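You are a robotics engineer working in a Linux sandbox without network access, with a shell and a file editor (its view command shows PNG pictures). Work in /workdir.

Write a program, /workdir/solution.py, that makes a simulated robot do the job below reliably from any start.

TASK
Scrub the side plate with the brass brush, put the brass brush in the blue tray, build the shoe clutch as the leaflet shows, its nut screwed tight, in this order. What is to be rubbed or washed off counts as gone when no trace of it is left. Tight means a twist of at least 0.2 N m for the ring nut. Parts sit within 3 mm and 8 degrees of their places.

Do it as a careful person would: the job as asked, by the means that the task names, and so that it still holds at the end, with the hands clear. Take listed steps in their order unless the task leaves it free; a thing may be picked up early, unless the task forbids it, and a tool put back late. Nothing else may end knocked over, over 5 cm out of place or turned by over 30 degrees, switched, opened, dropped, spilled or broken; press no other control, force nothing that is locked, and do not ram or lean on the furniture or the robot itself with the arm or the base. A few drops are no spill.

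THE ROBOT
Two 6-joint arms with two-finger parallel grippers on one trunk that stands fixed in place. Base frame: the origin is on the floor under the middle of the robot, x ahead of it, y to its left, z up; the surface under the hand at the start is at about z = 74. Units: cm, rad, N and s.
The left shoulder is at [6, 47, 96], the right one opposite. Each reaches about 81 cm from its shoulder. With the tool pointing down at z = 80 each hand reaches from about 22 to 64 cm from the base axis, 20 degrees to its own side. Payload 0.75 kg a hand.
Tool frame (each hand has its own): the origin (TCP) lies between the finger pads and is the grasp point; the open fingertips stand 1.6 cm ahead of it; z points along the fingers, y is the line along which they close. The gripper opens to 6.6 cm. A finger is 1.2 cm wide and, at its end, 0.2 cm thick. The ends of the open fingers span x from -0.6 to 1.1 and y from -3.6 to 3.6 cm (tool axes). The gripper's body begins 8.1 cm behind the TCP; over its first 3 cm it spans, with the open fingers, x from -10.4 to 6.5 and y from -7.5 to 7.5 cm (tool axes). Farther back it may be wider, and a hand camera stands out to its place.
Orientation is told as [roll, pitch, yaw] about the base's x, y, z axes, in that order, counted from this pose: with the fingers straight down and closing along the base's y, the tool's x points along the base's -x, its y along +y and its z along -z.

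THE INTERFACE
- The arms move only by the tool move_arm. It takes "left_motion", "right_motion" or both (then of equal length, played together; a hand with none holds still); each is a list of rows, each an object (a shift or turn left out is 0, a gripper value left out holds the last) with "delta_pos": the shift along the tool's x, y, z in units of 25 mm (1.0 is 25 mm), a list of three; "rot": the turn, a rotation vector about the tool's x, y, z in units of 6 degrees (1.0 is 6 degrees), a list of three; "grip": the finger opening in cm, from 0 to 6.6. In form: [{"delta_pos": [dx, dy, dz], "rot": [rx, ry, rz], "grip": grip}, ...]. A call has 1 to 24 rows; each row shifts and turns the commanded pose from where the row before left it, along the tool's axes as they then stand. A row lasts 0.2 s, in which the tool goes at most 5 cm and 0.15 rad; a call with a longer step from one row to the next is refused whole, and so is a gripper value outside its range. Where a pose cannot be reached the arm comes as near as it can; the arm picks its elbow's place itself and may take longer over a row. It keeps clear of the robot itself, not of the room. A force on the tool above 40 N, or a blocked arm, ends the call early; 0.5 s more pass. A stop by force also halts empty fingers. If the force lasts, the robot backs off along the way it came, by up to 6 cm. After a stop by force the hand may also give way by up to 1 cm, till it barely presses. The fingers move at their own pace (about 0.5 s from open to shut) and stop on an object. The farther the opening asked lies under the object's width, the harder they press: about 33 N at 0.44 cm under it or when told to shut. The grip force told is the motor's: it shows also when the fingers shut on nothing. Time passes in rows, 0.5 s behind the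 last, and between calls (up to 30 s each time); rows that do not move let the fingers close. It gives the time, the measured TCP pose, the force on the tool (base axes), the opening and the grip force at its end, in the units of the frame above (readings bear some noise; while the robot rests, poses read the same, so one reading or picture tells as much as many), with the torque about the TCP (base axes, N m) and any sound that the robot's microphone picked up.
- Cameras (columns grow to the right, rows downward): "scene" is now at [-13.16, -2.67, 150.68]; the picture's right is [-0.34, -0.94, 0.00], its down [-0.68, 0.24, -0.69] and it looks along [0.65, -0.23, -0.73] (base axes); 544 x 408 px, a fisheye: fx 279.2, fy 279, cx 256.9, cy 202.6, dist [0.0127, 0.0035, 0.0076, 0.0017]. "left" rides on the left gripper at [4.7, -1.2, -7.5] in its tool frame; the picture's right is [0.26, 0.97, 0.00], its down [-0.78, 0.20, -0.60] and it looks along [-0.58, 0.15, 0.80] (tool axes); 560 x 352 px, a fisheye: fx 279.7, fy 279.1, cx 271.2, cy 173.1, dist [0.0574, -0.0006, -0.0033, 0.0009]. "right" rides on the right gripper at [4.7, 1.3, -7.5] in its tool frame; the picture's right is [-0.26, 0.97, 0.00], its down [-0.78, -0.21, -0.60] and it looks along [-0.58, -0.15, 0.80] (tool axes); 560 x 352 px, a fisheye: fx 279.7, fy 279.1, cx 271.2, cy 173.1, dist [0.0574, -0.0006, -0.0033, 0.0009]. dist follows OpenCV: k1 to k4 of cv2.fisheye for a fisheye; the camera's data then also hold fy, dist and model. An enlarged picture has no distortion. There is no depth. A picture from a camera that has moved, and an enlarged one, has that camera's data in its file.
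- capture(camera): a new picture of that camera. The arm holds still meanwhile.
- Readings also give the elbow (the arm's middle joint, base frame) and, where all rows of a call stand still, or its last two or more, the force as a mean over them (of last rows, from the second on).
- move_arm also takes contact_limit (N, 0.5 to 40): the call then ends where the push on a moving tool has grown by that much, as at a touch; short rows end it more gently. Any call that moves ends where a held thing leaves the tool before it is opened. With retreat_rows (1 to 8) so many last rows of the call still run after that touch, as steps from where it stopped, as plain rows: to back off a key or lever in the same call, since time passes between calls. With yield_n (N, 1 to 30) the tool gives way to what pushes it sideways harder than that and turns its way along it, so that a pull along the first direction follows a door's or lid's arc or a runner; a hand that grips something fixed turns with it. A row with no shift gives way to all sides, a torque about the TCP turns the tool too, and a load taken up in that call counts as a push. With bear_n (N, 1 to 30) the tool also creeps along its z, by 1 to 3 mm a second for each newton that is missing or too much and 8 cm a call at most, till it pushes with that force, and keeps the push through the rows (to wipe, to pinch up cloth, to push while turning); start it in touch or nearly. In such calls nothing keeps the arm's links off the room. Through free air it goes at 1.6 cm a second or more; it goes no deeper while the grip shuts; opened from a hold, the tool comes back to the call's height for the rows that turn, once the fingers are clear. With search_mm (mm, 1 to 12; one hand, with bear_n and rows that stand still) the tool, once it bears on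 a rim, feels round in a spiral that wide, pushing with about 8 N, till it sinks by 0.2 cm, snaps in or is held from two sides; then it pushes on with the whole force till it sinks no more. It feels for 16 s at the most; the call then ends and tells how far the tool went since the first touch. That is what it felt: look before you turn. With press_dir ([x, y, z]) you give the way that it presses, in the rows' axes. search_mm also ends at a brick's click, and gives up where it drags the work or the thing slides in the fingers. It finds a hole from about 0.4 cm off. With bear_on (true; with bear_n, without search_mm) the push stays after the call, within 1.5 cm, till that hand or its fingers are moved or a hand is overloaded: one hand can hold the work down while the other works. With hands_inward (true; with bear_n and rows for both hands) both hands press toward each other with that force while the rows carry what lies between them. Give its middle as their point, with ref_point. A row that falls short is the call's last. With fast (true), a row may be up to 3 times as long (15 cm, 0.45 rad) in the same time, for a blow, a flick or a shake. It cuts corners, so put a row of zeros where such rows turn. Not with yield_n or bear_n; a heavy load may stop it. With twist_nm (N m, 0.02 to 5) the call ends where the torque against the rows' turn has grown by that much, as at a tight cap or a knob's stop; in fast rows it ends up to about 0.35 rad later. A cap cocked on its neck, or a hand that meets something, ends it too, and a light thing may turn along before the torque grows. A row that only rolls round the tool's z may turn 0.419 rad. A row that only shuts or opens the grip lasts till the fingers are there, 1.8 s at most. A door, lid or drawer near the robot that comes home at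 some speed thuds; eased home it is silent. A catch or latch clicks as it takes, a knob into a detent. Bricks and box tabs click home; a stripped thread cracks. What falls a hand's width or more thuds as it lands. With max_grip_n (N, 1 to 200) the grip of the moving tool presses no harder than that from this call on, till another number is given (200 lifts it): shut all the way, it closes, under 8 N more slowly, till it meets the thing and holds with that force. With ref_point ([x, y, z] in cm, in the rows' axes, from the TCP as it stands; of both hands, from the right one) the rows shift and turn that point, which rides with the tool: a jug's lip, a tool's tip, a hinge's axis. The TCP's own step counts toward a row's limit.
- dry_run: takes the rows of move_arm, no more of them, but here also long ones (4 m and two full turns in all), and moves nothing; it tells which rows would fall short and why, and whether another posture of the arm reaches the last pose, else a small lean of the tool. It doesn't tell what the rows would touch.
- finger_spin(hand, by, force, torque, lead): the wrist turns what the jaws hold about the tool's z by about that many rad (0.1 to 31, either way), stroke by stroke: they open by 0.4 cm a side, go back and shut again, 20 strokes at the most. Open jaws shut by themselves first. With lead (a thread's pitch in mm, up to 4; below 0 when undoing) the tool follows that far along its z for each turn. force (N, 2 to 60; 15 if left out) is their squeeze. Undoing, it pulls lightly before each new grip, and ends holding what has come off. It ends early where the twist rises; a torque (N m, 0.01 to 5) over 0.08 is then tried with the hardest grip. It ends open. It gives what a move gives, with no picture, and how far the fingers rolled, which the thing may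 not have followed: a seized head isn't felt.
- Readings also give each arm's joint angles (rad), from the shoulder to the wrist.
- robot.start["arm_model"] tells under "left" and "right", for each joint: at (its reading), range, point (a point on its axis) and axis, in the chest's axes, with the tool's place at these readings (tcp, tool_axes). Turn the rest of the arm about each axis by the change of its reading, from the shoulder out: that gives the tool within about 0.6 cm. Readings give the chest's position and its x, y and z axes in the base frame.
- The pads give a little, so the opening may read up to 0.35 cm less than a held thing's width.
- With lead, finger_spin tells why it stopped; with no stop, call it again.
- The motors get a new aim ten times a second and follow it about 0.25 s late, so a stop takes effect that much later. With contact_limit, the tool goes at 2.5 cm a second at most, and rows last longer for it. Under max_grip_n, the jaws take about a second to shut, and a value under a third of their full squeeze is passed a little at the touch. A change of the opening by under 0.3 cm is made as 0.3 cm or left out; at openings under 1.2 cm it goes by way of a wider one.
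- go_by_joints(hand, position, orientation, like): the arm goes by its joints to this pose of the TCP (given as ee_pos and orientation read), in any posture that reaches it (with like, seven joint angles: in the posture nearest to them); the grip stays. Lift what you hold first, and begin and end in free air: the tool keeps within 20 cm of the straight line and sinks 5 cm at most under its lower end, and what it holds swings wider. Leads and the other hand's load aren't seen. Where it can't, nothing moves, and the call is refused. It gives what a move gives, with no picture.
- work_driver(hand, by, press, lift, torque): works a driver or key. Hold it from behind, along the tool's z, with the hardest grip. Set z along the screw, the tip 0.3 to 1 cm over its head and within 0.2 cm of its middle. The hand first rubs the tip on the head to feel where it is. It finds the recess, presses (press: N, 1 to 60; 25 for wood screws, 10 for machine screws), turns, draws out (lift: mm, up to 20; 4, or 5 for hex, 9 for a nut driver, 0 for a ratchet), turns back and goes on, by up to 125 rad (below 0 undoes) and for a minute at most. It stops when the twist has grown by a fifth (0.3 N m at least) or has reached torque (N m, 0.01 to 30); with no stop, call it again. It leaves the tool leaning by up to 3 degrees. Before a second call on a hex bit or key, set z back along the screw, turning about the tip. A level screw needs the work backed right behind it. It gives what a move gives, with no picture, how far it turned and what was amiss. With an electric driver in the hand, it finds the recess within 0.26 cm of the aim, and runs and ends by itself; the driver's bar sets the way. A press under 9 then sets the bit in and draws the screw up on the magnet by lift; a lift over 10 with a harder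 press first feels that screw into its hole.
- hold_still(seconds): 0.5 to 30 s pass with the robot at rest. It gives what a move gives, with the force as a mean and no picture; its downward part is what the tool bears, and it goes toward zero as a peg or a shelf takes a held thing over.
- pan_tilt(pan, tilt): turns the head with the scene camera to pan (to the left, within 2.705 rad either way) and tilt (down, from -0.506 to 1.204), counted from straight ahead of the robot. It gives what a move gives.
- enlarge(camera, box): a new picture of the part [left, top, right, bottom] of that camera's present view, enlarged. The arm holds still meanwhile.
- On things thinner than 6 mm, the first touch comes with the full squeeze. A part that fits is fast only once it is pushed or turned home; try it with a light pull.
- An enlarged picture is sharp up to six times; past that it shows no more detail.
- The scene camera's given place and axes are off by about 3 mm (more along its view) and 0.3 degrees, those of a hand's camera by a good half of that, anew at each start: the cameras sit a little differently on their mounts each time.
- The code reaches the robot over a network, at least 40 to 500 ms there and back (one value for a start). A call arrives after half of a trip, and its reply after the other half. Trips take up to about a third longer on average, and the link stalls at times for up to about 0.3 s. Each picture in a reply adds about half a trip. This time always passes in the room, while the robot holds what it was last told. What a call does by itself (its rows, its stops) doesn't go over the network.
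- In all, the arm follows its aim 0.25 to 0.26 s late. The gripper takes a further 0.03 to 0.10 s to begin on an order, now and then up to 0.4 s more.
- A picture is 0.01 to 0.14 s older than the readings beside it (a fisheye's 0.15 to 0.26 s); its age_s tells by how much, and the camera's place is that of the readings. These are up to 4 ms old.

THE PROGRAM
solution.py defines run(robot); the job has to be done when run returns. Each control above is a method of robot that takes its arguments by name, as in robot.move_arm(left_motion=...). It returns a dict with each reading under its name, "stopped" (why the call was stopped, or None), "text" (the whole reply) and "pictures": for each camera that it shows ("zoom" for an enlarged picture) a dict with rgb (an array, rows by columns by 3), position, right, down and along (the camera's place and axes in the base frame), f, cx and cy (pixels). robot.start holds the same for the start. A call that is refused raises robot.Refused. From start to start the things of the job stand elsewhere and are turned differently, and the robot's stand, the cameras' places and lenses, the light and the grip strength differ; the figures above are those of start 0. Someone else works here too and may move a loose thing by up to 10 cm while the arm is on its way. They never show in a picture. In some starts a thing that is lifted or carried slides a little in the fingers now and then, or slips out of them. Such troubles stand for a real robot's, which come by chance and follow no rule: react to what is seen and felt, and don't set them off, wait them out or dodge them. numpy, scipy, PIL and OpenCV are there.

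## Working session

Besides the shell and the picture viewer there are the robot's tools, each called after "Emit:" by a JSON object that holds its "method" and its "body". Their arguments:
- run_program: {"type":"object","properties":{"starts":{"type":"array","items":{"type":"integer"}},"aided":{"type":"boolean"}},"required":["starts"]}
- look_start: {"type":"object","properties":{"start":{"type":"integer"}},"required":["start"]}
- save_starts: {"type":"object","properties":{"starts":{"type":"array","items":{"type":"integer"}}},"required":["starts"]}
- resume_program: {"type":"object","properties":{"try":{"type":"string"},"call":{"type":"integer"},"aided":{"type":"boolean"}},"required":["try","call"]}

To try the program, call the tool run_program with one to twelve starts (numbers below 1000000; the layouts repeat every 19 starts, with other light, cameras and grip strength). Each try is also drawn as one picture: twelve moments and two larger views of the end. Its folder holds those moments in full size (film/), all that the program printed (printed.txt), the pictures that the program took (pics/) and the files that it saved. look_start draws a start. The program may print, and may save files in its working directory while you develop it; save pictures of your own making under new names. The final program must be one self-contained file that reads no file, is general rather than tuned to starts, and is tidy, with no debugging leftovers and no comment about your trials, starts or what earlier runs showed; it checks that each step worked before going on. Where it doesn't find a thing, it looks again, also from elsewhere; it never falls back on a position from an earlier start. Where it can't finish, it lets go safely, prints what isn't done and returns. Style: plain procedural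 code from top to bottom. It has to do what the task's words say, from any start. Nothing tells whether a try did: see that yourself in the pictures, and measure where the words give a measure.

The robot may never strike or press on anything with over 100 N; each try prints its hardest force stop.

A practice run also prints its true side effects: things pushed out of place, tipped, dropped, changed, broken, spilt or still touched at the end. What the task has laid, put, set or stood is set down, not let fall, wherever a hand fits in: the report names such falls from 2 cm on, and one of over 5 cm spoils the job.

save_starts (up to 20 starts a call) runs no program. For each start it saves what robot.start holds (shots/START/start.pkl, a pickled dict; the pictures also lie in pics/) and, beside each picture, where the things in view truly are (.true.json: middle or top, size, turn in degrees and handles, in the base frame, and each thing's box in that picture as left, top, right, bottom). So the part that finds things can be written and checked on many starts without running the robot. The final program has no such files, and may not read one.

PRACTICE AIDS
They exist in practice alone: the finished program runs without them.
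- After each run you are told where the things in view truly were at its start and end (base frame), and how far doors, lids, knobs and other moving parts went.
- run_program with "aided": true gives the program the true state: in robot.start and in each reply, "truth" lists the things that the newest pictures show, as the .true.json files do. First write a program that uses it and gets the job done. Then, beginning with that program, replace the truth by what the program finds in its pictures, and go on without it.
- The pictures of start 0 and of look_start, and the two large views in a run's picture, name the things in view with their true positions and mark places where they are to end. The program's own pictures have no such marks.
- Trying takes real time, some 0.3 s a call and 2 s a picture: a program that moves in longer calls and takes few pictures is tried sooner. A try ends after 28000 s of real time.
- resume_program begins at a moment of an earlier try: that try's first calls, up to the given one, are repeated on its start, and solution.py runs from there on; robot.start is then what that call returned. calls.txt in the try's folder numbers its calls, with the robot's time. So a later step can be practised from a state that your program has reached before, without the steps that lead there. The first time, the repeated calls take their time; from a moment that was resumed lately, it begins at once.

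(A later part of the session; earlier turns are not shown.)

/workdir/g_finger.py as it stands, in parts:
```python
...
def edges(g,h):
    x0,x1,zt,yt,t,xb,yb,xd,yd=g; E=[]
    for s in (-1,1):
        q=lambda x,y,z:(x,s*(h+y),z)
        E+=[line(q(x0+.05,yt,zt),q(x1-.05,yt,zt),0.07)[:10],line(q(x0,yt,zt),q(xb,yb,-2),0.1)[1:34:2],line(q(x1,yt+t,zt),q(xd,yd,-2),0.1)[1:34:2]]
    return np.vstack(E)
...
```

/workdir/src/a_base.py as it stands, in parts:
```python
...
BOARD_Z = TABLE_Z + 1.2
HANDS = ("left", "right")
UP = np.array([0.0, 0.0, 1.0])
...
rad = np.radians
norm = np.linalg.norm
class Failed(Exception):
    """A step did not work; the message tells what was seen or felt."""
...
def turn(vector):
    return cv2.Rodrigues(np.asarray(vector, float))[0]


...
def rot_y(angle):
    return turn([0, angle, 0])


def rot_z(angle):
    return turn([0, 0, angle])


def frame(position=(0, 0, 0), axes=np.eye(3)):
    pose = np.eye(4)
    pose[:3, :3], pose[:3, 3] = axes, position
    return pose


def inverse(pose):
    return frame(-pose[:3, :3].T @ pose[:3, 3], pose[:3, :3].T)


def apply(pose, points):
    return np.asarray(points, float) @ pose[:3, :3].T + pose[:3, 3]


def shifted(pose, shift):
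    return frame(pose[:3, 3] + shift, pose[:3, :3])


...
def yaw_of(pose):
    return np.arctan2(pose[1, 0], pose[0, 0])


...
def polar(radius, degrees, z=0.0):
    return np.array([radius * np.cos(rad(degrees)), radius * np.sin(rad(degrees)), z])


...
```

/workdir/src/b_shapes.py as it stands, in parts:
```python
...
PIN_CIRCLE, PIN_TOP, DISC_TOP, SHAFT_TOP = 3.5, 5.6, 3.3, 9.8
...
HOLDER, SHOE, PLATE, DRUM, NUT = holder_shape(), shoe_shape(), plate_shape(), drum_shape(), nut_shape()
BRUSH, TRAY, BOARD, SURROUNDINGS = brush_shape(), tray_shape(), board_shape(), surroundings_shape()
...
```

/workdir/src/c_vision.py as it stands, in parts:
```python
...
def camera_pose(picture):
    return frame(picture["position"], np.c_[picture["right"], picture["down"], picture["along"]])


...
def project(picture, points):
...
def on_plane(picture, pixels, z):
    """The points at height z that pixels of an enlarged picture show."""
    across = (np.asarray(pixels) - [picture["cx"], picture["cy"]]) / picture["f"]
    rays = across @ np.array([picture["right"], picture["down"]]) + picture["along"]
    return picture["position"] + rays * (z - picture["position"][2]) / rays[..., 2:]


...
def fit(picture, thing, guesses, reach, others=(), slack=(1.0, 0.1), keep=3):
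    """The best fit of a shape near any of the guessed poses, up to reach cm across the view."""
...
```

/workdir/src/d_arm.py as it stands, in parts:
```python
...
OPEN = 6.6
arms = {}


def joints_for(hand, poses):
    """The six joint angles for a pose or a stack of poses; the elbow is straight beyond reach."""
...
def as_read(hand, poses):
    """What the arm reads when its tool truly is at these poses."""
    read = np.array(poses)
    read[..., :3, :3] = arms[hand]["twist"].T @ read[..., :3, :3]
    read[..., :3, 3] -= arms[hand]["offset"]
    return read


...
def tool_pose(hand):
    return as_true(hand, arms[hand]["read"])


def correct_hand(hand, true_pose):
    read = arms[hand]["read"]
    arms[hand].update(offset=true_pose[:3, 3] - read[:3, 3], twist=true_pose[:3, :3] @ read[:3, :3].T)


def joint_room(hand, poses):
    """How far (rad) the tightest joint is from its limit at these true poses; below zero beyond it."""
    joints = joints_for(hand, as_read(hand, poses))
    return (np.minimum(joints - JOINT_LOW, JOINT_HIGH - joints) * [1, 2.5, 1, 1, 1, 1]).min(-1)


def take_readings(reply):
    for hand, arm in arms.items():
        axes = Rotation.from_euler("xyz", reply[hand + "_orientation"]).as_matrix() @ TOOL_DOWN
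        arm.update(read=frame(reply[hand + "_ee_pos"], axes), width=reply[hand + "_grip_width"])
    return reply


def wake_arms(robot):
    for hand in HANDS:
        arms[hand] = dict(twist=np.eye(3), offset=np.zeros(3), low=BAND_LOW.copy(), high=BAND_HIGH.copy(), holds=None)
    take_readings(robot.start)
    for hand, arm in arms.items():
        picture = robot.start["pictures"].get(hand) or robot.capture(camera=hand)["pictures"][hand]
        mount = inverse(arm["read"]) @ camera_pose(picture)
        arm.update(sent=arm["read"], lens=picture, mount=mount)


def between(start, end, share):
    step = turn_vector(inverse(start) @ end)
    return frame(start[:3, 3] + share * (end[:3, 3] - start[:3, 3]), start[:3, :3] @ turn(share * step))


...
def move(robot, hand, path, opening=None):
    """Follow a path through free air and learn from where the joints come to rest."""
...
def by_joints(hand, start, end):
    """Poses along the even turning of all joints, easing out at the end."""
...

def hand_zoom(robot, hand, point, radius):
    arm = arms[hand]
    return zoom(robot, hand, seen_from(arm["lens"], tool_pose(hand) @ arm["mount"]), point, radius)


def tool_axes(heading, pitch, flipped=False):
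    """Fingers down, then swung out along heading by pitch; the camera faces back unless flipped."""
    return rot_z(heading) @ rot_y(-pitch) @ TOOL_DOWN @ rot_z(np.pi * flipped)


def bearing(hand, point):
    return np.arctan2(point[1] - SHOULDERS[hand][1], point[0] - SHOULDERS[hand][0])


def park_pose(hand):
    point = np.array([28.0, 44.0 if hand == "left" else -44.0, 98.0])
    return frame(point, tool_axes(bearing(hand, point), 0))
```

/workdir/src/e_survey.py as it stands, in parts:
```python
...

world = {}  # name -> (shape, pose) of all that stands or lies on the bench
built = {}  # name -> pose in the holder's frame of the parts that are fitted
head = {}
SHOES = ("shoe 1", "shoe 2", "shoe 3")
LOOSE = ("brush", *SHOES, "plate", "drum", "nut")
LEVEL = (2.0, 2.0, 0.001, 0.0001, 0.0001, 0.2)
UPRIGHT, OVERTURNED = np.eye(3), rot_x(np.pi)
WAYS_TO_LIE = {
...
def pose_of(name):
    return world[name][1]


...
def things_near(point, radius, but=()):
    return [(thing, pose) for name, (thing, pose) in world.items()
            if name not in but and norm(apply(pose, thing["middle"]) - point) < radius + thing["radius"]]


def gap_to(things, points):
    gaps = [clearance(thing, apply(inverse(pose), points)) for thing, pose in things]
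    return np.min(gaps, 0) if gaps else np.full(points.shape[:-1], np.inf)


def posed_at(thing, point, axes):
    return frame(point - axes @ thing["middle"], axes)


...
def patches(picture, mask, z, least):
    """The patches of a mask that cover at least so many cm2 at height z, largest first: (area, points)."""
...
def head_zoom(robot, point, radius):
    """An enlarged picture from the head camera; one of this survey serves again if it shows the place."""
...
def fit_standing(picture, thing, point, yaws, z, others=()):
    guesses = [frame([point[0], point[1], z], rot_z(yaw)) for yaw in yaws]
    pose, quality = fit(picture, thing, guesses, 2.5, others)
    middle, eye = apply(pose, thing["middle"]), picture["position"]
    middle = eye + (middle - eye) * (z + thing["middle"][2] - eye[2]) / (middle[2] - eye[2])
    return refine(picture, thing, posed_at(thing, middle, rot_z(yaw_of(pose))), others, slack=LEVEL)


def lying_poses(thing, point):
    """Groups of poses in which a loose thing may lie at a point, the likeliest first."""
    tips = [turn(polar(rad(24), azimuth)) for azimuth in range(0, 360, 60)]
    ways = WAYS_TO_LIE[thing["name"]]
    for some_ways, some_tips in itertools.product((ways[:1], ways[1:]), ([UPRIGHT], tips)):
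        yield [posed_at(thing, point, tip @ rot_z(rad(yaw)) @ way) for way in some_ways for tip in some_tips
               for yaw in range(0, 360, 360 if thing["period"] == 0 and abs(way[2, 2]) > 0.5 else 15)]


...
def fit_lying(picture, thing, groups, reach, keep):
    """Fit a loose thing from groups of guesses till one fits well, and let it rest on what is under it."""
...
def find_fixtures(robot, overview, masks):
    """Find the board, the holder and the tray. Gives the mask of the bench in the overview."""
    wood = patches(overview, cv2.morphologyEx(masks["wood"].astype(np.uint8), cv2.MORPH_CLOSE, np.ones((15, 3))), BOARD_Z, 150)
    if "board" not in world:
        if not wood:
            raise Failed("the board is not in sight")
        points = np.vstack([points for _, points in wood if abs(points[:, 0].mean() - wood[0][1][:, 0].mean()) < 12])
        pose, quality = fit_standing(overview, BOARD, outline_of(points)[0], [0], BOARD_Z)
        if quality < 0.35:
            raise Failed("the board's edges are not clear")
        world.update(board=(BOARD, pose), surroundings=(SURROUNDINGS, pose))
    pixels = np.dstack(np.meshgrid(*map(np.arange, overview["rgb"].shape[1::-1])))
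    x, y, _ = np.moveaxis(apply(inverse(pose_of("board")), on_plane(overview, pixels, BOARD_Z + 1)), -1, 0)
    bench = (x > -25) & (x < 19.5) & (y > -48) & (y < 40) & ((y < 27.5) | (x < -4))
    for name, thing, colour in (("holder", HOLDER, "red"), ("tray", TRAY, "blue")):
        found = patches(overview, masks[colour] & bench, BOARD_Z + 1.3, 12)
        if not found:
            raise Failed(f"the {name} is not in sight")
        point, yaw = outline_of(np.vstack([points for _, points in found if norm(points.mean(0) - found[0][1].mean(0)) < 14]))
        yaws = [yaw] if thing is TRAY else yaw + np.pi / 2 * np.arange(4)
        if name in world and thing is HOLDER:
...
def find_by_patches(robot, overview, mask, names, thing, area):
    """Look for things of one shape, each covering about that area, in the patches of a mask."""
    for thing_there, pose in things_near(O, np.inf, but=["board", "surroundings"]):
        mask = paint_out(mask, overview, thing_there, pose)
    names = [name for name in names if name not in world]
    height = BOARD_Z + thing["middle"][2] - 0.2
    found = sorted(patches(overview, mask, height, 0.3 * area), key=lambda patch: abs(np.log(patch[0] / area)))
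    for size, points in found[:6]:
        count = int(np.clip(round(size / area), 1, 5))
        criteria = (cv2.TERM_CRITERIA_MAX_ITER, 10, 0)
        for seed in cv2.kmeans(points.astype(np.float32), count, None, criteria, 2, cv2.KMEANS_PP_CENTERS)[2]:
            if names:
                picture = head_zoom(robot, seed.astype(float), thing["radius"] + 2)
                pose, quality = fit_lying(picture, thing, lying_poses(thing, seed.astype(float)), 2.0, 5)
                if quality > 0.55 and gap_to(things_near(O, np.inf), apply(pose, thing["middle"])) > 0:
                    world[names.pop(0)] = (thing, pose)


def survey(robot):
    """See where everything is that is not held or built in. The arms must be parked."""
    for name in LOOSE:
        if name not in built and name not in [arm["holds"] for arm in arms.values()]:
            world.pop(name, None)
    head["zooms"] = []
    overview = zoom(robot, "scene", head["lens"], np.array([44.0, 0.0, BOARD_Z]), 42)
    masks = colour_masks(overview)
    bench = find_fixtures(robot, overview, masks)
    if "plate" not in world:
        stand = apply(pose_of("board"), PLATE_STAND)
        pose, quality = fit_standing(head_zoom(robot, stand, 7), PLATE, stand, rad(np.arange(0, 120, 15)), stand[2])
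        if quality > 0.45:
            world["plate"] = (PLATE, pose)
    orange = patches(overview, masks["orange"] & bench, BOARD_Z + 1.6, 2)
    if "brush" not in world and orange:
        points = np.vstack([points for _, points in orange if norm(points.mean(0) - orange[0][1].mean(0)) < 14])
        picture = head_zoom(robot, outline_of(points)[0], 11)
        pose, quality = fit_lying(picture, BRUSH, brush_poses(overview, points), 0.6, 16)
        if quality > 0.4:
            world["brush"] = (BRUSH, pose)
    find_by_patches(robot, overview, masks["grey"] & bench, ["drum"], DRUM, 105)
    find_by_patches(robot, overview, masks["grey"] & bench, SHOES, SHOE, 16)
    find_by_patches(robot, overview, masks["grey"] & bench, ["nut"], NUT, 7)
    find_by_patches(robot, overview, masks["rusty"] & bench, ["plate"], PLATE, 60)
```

View /workdir/v/a.png

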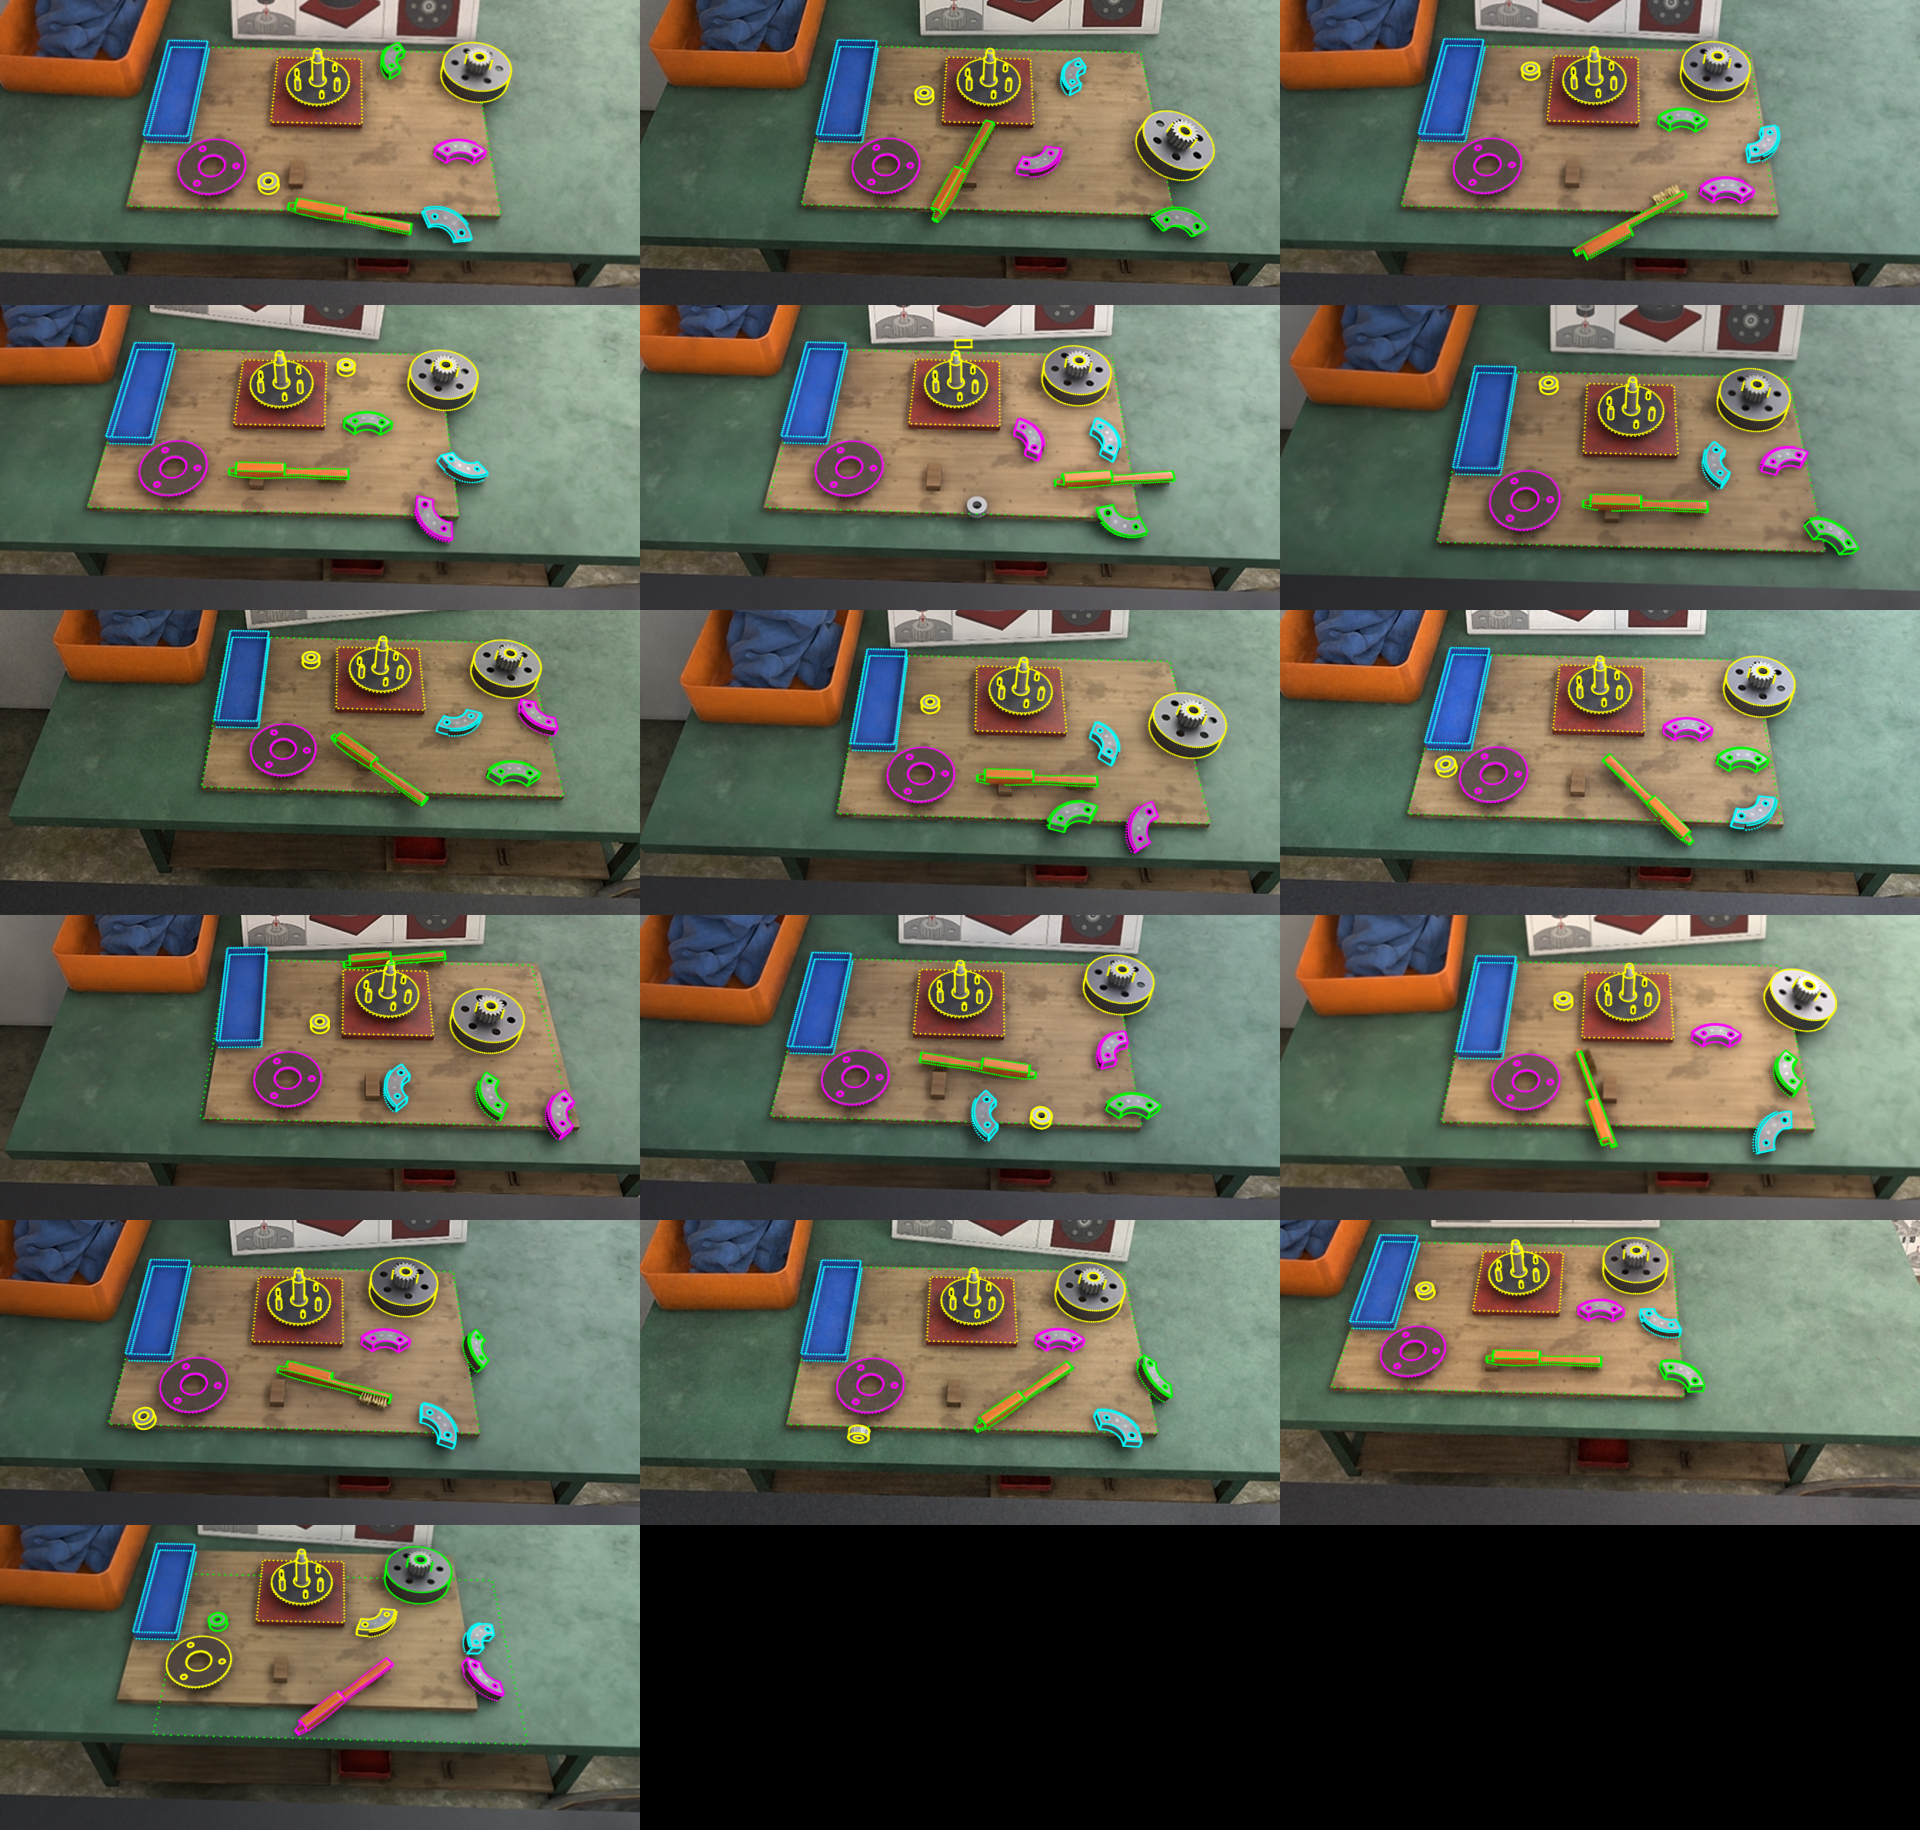

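```bash
cd /workdir; python3 - <<'E'
s=open('src/e_survey.py').read()
s=s.replace('''world = {}  # name -> (shape, pose) of all that stands or lies on the bench
built = {}  # name -> pose in the holder's frame of the parts that are fitted
''','').replace('LEVEL = (2.0, 2.0, 0.001, 0.0001, 0.0001, 0.2)\n','')
a=s.index('    pose, quality = fit(picture, thing, guesses, 2.5, others)'); b=s.index('def lying_poses')
s=s[:a]+'''    pose, quality = fit(picture, thing, guesses, 2.5, others, (1, 1, 1, 0.01, 0.01, 0.15))
    middle = on_plane(picture, project(picture, apply(pose, thing["middle"])), z + thing["middle"][2])
    return posed_at(thing, middle, rot_z(yaw_of(pose))), quality


'''+s[b:]
a=s.index('    wood = patches(overview, cv2.morph'); b=s.index('    pixels = np.dstack')
s=s[:a]+'''    if "board" not in world:
        x, y, _ = on_plane(overview, np.argwhere(masks["wood"])[:, ::-1], BOARD_Z).T
        covered = np.histogram2d(x, y, (np.arange(0, 90), np.arange(-60, 60)))[0] > 4
        cover = cv2.boxFilter(covered.astype(np.float32), -1, (52, 32), borderType=cv2.BORDER_CONSTANT)
        point = np.argwhere(cover > cover.max() - 0.003).mean(0) + [0, -60]
        pose, quality = fit_standing(overview, BOARD, point, [0], BOARD_Z)
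        if quality < 0.4:
            raise Failed("the board is not clear to see")
        world.update(board=(BOARD, pose), surroundings=(SURROUNDINGS, pose))
'''+s[b:]
a=s.index('    names = [name for name in names if name not in world]'); b=s.index('def survey')
s=s[:a]+'''    names = [name for name in names if name not in world]
    found = patches(overview, mask, BOARD_Z + thing["middle"][2] - 0.2, 0.3 * area)
    back = pose_of("board")[0, 3] + 17.5
    seeds, fits = [], []
    for size, points in sorted(found, key=lambda patch: abs(np.log(patch[0] / area)))[:6]:
        count, criteria = int(np.clip(round(size / area), 1, 5)), (cv2.TERM_CRITERIA_MAX_ITER, 10, 0)
        seeds += list(cv2.kmeans(points.astype(np.float32), count, None, criteria, 2, cv2.KMEANS_PP_CENTERS)[2])
    for seed in sorted(np.array(seeds, float), key=lambda seed: seed[0] > back):
        if sum(quality > 0.72 for _, quality in fits) < len(names):
            picture = head_zoom(robot, seed, thing["radius"] + 2)
            pose, quality = fit_lying(picture, thing, lying_poses(thing, seed), 2.0, 5)
            if quality > 0.55:
                same = [k for k, (other, _) in enumerate(fits) if norm(apply(pose - other, thing["middle"])) < 1.5]
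                best = max([(pose, quality)] + [fits.pop(k) for k in same[::-1]], key=lambda found: found[1])
                fits.append(best)
    for name, (pose, _) in zip(names, sorted(fits, key=lambda found: -found[1])):
        world[name] = (thing, pose)


'''+s[b:]
open('src/e_survey.py','w').write(s)
s=open('src/d_arm.py').read()
s=s.replace('''arms = {}
''','''arms = {}
world = {}  # name -> (shape, pose) of everything on the bench or in a hand
built = {}  # name -> pose in the holder's frame, for the parts that are fitted
''')
s=s.replace('''def correct_hand(hand, true_pose):
    read = arms[hand]["read"]
    arms[hand].update(offset=true_pose[:3, 3] - read[:3, 3], twist=true_pose[:3, :3] @ read[:3, :3].T)
''','''def carry_along(hand):
    name = arms[hand]["holds"]
    if name:
        world[name] = (world[name][0], tool_pose(hand) @ arms[hand]["in_hand"])


def correct_hand(hand, true_pose):
    read = arms[hand]["read"]
    twist = Rotation.from_matrix(true_pose[:3, :3] @ read[:3, :3].T).as_matrix()
    arms[hand].update(offset=true_pose[:3, 3] - read[:3, 3], twist=twist)
    carry_along(hand)
''')
s=s.replace('''width=reply[hand + "_grip_width"])
''','''width=reply[hand + "_grip_width"])
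        carry_along(hand)
''')
s=s.replace('''        mount = inverse(arm["read"]) @ camera_pose(picture)
        arm.update(sent=arm["read"], lens=picture, mount=mount)
''','''        arm.update(sent=arm["read"], lens=picture, mount=inverse(arm["read"]) @ camera_pose(picture), calibrated=False)
''')
a=s.index('def hand_zoom'); b=s.index('def tool_axes')
s=s[:a]+s[b:]
open('src/d_arm.py','w').write(s)
s=open('src/c_vision.py').read()
s=s.replace('''    return frame(picture["position"], np.c_[picture["right"], picture["down"], picture["along"]])''','''    axes = np.c_[picture["right"], picture["down"], picture["along"]]
    return frame(picture["position"], Rotation.from_matrix(axes).as_matrix())''')
open('src/c_vision.py','w').write(s)
E
cat > src/f_plan.py <<'E'
# ---------------------------------------------------------------- choosing grasps and ways

TIP = np.array([0.28, 0.0, 1.66])  # the middle between the fingertips, in the tool's frame
STAND_OFF = 4.5


def finger_points(opening, heights=(1.66, 1.1, 0.5, -0.2, -1.0, -2.0, -3.0, -4.0, -5.0)):
    """Points on the two fingers, in the tool's frame."""
    points = []
    for back in TIP[2] - np.array(heights):
        xs = np.linspace(-0.205 - 0.36 * back, 0.757 + 0.21 * back, 3)
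        points += itertools.product(xs, opening / 2 + np.array([0.02 + 0.096 * back, 0.29 + 0.42 * back]), [TIP[2] - back])
    return np.array([points, np.array(points) * [1, -1, 1]])


def body_points():
    """Points on the gripper's body, its camera and its camera bracket."""
    boxes = [((-3, 3, 4), (-7.5, 7.5, 8), (-11, -8.1, 2)), ((-10.4, -4.8, 4), (-2.6, 2.6, 3), (-13, -8.1, 2)),
             ((4.3, 6.5, 2), (-2.6, 2.6, 3), (-11, -8.1, 2)), ((3.6, 5.6, 2), (-2.4, 2.4, 3), (-6.9, -6.9, 1)),
             ((-3.2, 2.6, 3), (-6.3, 6.3, 6), (-6.3, -6.3, 1)), ((-3.5, 3.5, 2), (-4, 4, 2), (-20, -14, 3))]
    return np.vstack([list(itertools.product(*(np.linspace(*span) for span in box))) for box in boxes])


BODY = body_points()


def placed(poses, points):
    """The same points in each of a stack of poses."""
    return np.einsum("nij,kj->nki", poses[:, :3, :3], points) + poses[:, None, :3, 3]


def hand_gaps(tools, opening, things):
    """For each tool pose, the least gap between the things and the fingers, and the body."""
    fingers = gap_to(things, placed(tools, finger_points(opening).reshape(-1, 3))).min(1)
    return fingers, gap_to(things, placed(tools, BODY)).min(1)


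def pinches(point, closing, width, pitches, cost=0.0, down=-UP):
    """Grasps (the tool's pose in the thing's frame) with the fingertips on either side of a point."""
    for pitch, flip in itertools.product(pitches, (1, -1)):
        z = turn(rad(pitch) * closing) @ down
        axes = np.c_[np.cross(flip * closing, z), flip * closing, z]
        flipped = axes[:, 0] @ down < -0.1
        yield frame(point - axes @ TIP, axes), width, cost + 0.25 * abs(np.sin(rad(pitch))) ** 2 + FLIP_COST * flipped


FLIP_COST = 0.1


def grasp_table(*groups):
    poses, widths, costs = zip(*itertools.chain(*groups))
    return dict(pose=np.array(poses), width=np.array(widths), cost=np.array(costs))


def some(grasps, which):
    return {key: values[which] for key, values in grasps.items()}


def both_ways(*pitches):
    return sorted({sign * pitch for pitch in pitches for sign in (1, -1)})


SWINGS = both_ways(0, 12, 24, 33, 40, 47, 54, 60)
ALL_ROUND = SWINGS + both_ways(120, 130, 140, 150, 165, 180)
GRASPS = {
    "shoe": grasp_table(*(pinches(polar(3.67, a, 0.78), polar(1, a), 2.45, ALL_ROUND, abs(a - 38) / 150) for a in range(18, 60, 10))),
    "plate": grasp_table(*(pinches(polar(3.335, a, -0.33), polar(1, a), 2.93, SWINGS) for a in range(0, 360, 6))),
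    "drum": grasp_table(*(pinches(3.5 * UP, polar(1, a), 4.0, SWINGS) for a in range(0, 180, 10))),
    "nut": grasp_table(*(pinches(0.62 * UP, polar(1, a), 2.81, ALL_ROUND) for a in range(0, 180, 10))),
    "brush": grasp_table(*(pinches([x, 0, 2.0], polar(1, 90), 1.6, SWINGS, abs(x + 2) / 30) for x in (-5.5, -2))),
}


def opening_for(width):
    return min(OPEN, width + 1.5)


def backed_off(tools, distance):
    return tools @ frame(-distance * UP)


def raised_by(poses, height):
    return frame(height * UP) @ poses


def reach_ease(hand, tools, rise):
    """1 where the arm has room to spare at these poses, above and behind them; below 0 where it has none."""
    rooms = [joint_room(hand, poses) for poses in (tools, raised_by(tools, rise), backed_off(tools, STAND_OFF))]
    return np.where(tools[..., 2, 2] < -0.45, np.minimum(np.min(rooms, 0) / 0.25, 1), -9)


def grasp_ease(hand, name, poses, grasps, rise=2.0, play=None):
    """As reach_ease, for grasps of a thing at these poses, counting also the room around the hand."""
    tools = poses @ grasps["pose"]
    ease = reach_ease(hand, tools, rise)
    for width in np.unique(grasps["width"]):
        which = np.flatnonzero((ease > -0.3) & (grasps["width"] == width))
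        if len(which):
            things = things_near(tools[which, :3, 3].mean(0), 20 + np.ptp(tools[which, :3, 3], axis=0).max(), but=[name])
            opening = opening_for(width) if play is None else width + play
            fingers, body = hand_gaps(tools[which], opening, things)
            behind = hand_gaps(backed_off(tools[which], 2.0), opening, things)[0]
            ease[which] = np.min([ease[which], (np.minimum(fingers, behind) - 0.03) / 0.22, (body - 0.3) / 1.2], 0)
    return ease


def goal_options(name, goals, grasps, rise, hands):
    """For each hand, the ease of each grasp at the goal that suits it best, and that goal's number."""
    options = {}
    for hand in hands:
        eases = np.array([reach_ease(hand, goal @ grasps["pose"], rise) for goal in goals])
        for k in range(len(goals)):
            worthwhile = (eases[k] > -0.3) & (eases[k] >= np.sort(eases, 0)[-min(3, len(goals))])
            eases[k, ~worthwhile] = -9
            eases[k, worthwhile] = grasp_ease(hand, name, goals[k], some(grasps, worthwhile), rise, 0.4)
        options[hand] = (eases.max(0), eases.argmax(0))
    return options


def free_spots(name):
    """Upright poses of a thing on the board, well clear of the other things and of the board's edges."""
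    thing = world[name][0]
    lying = rot_y(rad(-5.5)) if thing is BRUSH else UPRIGHT
    lift = thing["middle"][2] - (apply(frame(axes=lying), thing["skin"] - thing["middle"])[:, 2].min() + thing["middle"][2])
    spots = np.array([pose_of("board") @ posed_at(thing, np.array([x, y, lift]), rot_z(rad(yaw)) @ lying)
                      for x in np.arange(-13, 13, 2.5) for y in np.arange(-22, 23, 2.5) for yaw in range(0, 360, 15)])
    spots = spots[::6] if thing["period"] == 0 else spots
    points = placed(spots, thing["skin"][::1 + len(thing["skin"]) // 40])
    inside = (np.abs(apply(inverse(pose_of("board")), points)[..., :2]) < [15, 25]).all((1, 2))
    points[..., 2] = BOARD_Z + 1.2
    others = things_near(O, np.inf, but=[name, "board"]) + [(dict(BOARD, boxes=BOARD["boxes"][2:]), pose_of("board"))]
    return spots[inside][gap_to(others, points[inside]).min(1) > 1.8]


def plan_move(name, goals, final_grasps, rise, hands=HANDS):
    """The next move that brings a thing to one of the goals, by way of a free spot if need be.

    Gives (merit, hand, grasp, pose to bring it to, whether that is a goal)."""
    thing, pose = world[name]
    finals = goal_options(name, goals, final_grasps, rise, hands)
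    plans = []
    for hand, (ease, goal) in finals.items():
        usable = np.flatnonzero(ease > -0.3)
        grasps = some(final_grasps, usable)
        both = np.minimum(ease[usable], grasp_ease(hand, name, pose, grasps))
        merits = np.where(both > 0, both + 0.45, 3 * both) - grasps["cost"]
        plans += [(merits[k], hand, some(grasps, k), goals[goal[usable[k]]], True) for k in np.argsort(-merits)[:1]]
    if not plans or max(plan[0] for plan in plans) < 0.95:
        plans += plans_by_spot(name, finals, final_grasps)
    plan = max(plans, key=lambda plan: plan[0], default=(-9,))
    if plan[0] < -0.6:
        raise Failed(f"no hand can take the {name} where it is to go")
    return plan


def plans_by_spot(name, finals, final_grasps):
    spots, grasps = free_spots(name), GRASPS[world[name][0]["name"]]

    def best_at_spots(options):
        merits = np.array([np.minimum(ease, reach_ease(hand, spots @ table["pose"][k], 2.0)) - table["cost"][k]
                           for hand, table, k, ease in options])
        return merits.max(0), merits.argmax(0)

    def best_few(hand, table, ease):
        return [(hand, table, k, ease[k]) for k in np.argsort(table["cost"] - ease)[:24] if ease[k] > -0.2]

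    firsts = [o for hand in HANDS for o in best_few(hand, grasps, grasp_ease(hand, name, pose_of(name), grasps))]
    seconds = [o for hand, (ease, _) in finals.items() for o in best_few(hand, final_grasps, ease)]
    if not (firsts and seconds and len(spots)):
        return []
    (first_merit, first), (second_merit, second) = best_at_spots(firsts), best_at_spots(seconds)
    way = 0.002 * norm(spots[:, :3, 3] - pose_of(name)[:3, 3], axis=1)
    plans = []
    for s in np.argsort(way - np.minimum(first_merit, second_merit) - 0.2 * (first_merit + second_merit))[:60]:
        merits = [min(ease, grasp_ease(hand, name, spots[s], some(table, [k]))[0]) - table["cost"][k]
                  for hand, table, k, ease in (firsts[first[s]], seconds[second[s]])]
        hand, table, k, _ = firsts[first[s]]
        plans.append((0.8 * min(merits) + 0.2 * max(merits) - way[s], hand, some(table, k), spots[s], False))
    return plans


def raised(hand, pose, z):
    """The pose lifted to height z, and drawn toward the shoulder as far as the arm needs."""
    if z <= pose[2, 3]:
        return pose
    pose = raised_by(pose, z - pose[2, 3])
    for _ in range(20):
        if joints_for(hand, as_read(hand, pose))[2] < 0.35:
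            pose = shifted(pose, polar(-0.5, np.degrees(bearing(hand, pose[:3, 3]))))
    return pose


def travel(robot, hand, goal, opening=None):
    """Go to a true pose by the lowest way that keeps the hand and its load clear of everything."""
    arm, start = arms[hand], tool_pose(hand)
    points = np.vstack([BODY, *finger_points(opening or arm["width"])])
    if arm["holds"]:
        points = np.vstack([points, apply(arm["in_hand"], world[arm["holds"]][0]["skin"])])
    things, best = things_near(O, np.inf, but=[arm["holds"]]), (-np.inf, None)
    for z in (0, 83, 87, 91, 95, 100):
        corners = [start, raised(hand, start, z), raised(hand, goal, z), goal]
        path = [pose for a, b in zip(corners, corners[1:]) if a is not b for pose in by_joints(hand, a, b)]
        poses = np.array([start] + [between(a, b, share) for a, b in zip([start] + path, path) for share in (0.33, 0.67, 1)])
        gaps = gap_to(things, placed(poses, points)).min(1)
        wanted = np.minimum(*(gaps[end] + 0.25 * norm(poses[:, :3, 3] - poses[end, :3, 3], axis=1) for end in (0, -1)))
        best = max(best, ((gaps - np.minimum(wanted, 2.5)).min() - 0.005 * z, path), key=lambda way: way[0])
        if best[0] + 0.005 * z > -0.3:
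            break
    move(robot, hand, best[1], opening)


def park(robot, hand):
    if norm(tool_pose(hand)[:3, 3] - park_pose(hand)[:3, 3]) > 4:
        travel(robot, hand, park_pose(hand))


E
cat > t_plan.py <<'E'
from dev import *
import dev,json,os
def load(i):
    world.clear(); built.clear()
    s=pickle.load(open(f'shots/{i}/start.pkl','rb'))
    class R: start=s
    wake_arms(R)
    T=json.load(open(f'shots/{i}/pics/000_scene.true.json'))['things']
    f=sorted(glob.glob(f'runs/00[67]_start{i}/log.pkl'))[-1]; pics=[e.get('pic',e) for e in pickle.load(open(f,'rb'))]
    def z(robot,camera,lens,point,radius):
        if radius>40: return pics[1]
        return min(pics[1:],key=lambda p:np.abs(project(p,point)-272).max() if p is not pics[1] else 272-radius*p['f']/100*.8)
    head['lens']=pics[0]; dev.zoom=z; survey(None)
def desc(name,p):
    m,h,g,to,fin=p; T=to@g['pose']; P=pose_of(name)@g['pose']
    pit=lambda T:f"{np.degrees(np.arccos(-T[2,2])):.0f}{'f' if T[2,0]>.1 else ''}"
    return f"{h[0]} {m:.2f} p{pit(P)}>{pit(T)}"+('' if fin else f" via({to[0,3]:.0f},{to[1,3]:.0f})")
def sim(name,goals,grasps,rise,hands=HANDS):
    out=[]
    for k in range(3):
        try: p=plan_move(name,goals,grasps,rise,hands)
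        except Failed as e: out.append('FAIL'); break
        out.append(desc(name,p)); world[name]=(world[name][0],p[3])
        if p[4]: break
    else: out.append('LOOP')
    return name+': '+', '.join(out)
if __name__=='__main__':
  for i in [int(a) for a in sys.argv[1:]]:
    load(i); H=pose_of('holder'); t0=time.time(); out=[]; world.pop('brush')
    for k,n in enumerate(SHOES):
        out.append(sim(n,[H@frame(DISC_TOP*UP,rot_z(rad(120*k)))],GRASPS['shoe'],3.0)); world[n]=(SHOE,H@frame(DISC_TOP*UP,rot_z(rad(120*k))))
    out.append(sim('plate',[H@frame(4.8*UP,rot_z(rad(120*k))) for k in range(3)],GRASPS['plate'],6.0))
    out.append(sim('drum',[H@frame(3.4*UP,rot_z(rad(a))) for a in range(0,360,10)],GRASPS['drum'],7.5))
    out.append(sim('nut',[H@posed_at(NUT,8.8*UP,rot_z(rad(a))@w) for a in range(0,360,10) for w in (UPRIGHT,OVERTURNED)],GRASPS['nut'],2.5))
    print(i,f'{time.time()-t0:.0f}s',' | '.join(out))
E
python3 t_survey.py 4 9 18 | tail; python3 t_plan.py 0 1 6 7 9 14 15 18
```

```text
4 3s 5 missing [] []
9 1s 6 missing [] ['holder d1.2 y-0 t0', 'tray d1.1 y0 t0', 'plate d0.9 y1 t0', 'brush d1.1 y1 t2', 'drum d1.3 y0 t1', 'shoe 1 d1.1 y0 t1', 'shoe 2 d1.3 y1 t2', 'shoe 3 d1.1 y-1 t1', 'nut d1.1 y0 t1']
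18 1s 3 missing [] []
0 13s shoe 1: r 0.73 p34>33 via(47,-12), l 1.18 p47>47 | shoe 2: r 1.08 p41>40 | shoe 3: r 0.73 p18>0 via(31,-14), r 1.12 p47>47 | plate: l 0.72 p54>54 | drum: r 1.38 p33>33 | nut: l 1.41 p24>24
1 12s shoe 1: r 0.78 p0>0 via(41,-7), l 1.18 p47>47 | shoe 2: r 1.25 p47>47 | shoe 3: r 0.70 p25>12 via(37,-22), r 1.12 p47>47 | plate: r 0.72 p54>54 | drum: r 1.41 p14>24 | nut: l 1.38 p33>33Traceback (most recent call last):
  File "/workdir/t_plan.py", line 33, in <module>
    out.append(sim('drum',[H@frame(3.4*UP,rot_z(rad(a))) for a in range(0,360,10)],GRASPS['drum'],7.5))
               ~~~^^^^^^^^^^^^^^^^^^^^^^^^^^^^^^^^^^^^^^^^^^^^^^^^^^^^^^^^^^^^^^^^^^^^^^^^^^^^^^^^^^^^
  File "/workdir/t_plan.py", line 21, in sim
    try: p=plan_move(name,goals,grasps,rise,hands)
           ~~~~~~~~~^^^^^^^^^^^^^^^^^^^^^^^^^^^^^^
  File "/workdir/src/f_plan.py", line 139, in plan_move
    thing, pose = world[name]
                  ~~~~~^^^^^^
KeyError: 'drum'
```

```bash
cd /workdir; cat > t.py <<'E'
from t_plan import *
old=dev.fit_lying
def fl(p,t,g,r,k):
    o=old(p,t,g,r,k); print(t['name'],apply(o[0],t['middle']),round(o[1],2)); return o
dev.fit_lying=fl
load(6); print(pose_of('board')[:3,3],pose_of('holder')[:3,3],list(world))
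E
python3 t.py
```

```text
brush [39.7  -6.09 77.22] 0.81
drum [16.72 13.73 76.54] 0.22
drum [ 17.39 -28.96  76.7 ] 0.23
drum [ 17.03 -16.48  76.65] 0.18
drum [17.31 -0.03 76.66] 0.23
drum [18.42 26.08 76.62] 0.2
shoe [ 49.13 -19.14  76.02] 0.79
shoe [ 50.7  -31.06  76.06] 0.81
shoe [ 40.17 -25.86  75.97] 0.79
nut [17.31 -4.34 75.48] 0.16
nut [16.41 28.39 75.12] 0.16
nut [ 19.77 -33.31  75.12] 0.15
nut [16.15 11.64 75.49] 0.18
nut [ 14.99 -15.93  75.31] 0.15
plate [42.73  7.66 76.95] 0.65
plate [18.31  0.31 76.64] 0.17
plate [ 18.95 -29.51  77.01] 0.23
plate [20.17 26.32 74.36] 0.23
plate [ 18.2  -16.91  76.34] 0.17
plate [19.06 12.14 76.29] 0.2
[37.52 -6.86 75.2 ] [57.25 -6.84 75.2 ] ['board', 'surroundings', 'holder', 'tray', 'brush', 'shoe 1', 'shoe 2', 'shoe 3', 'plate']
```

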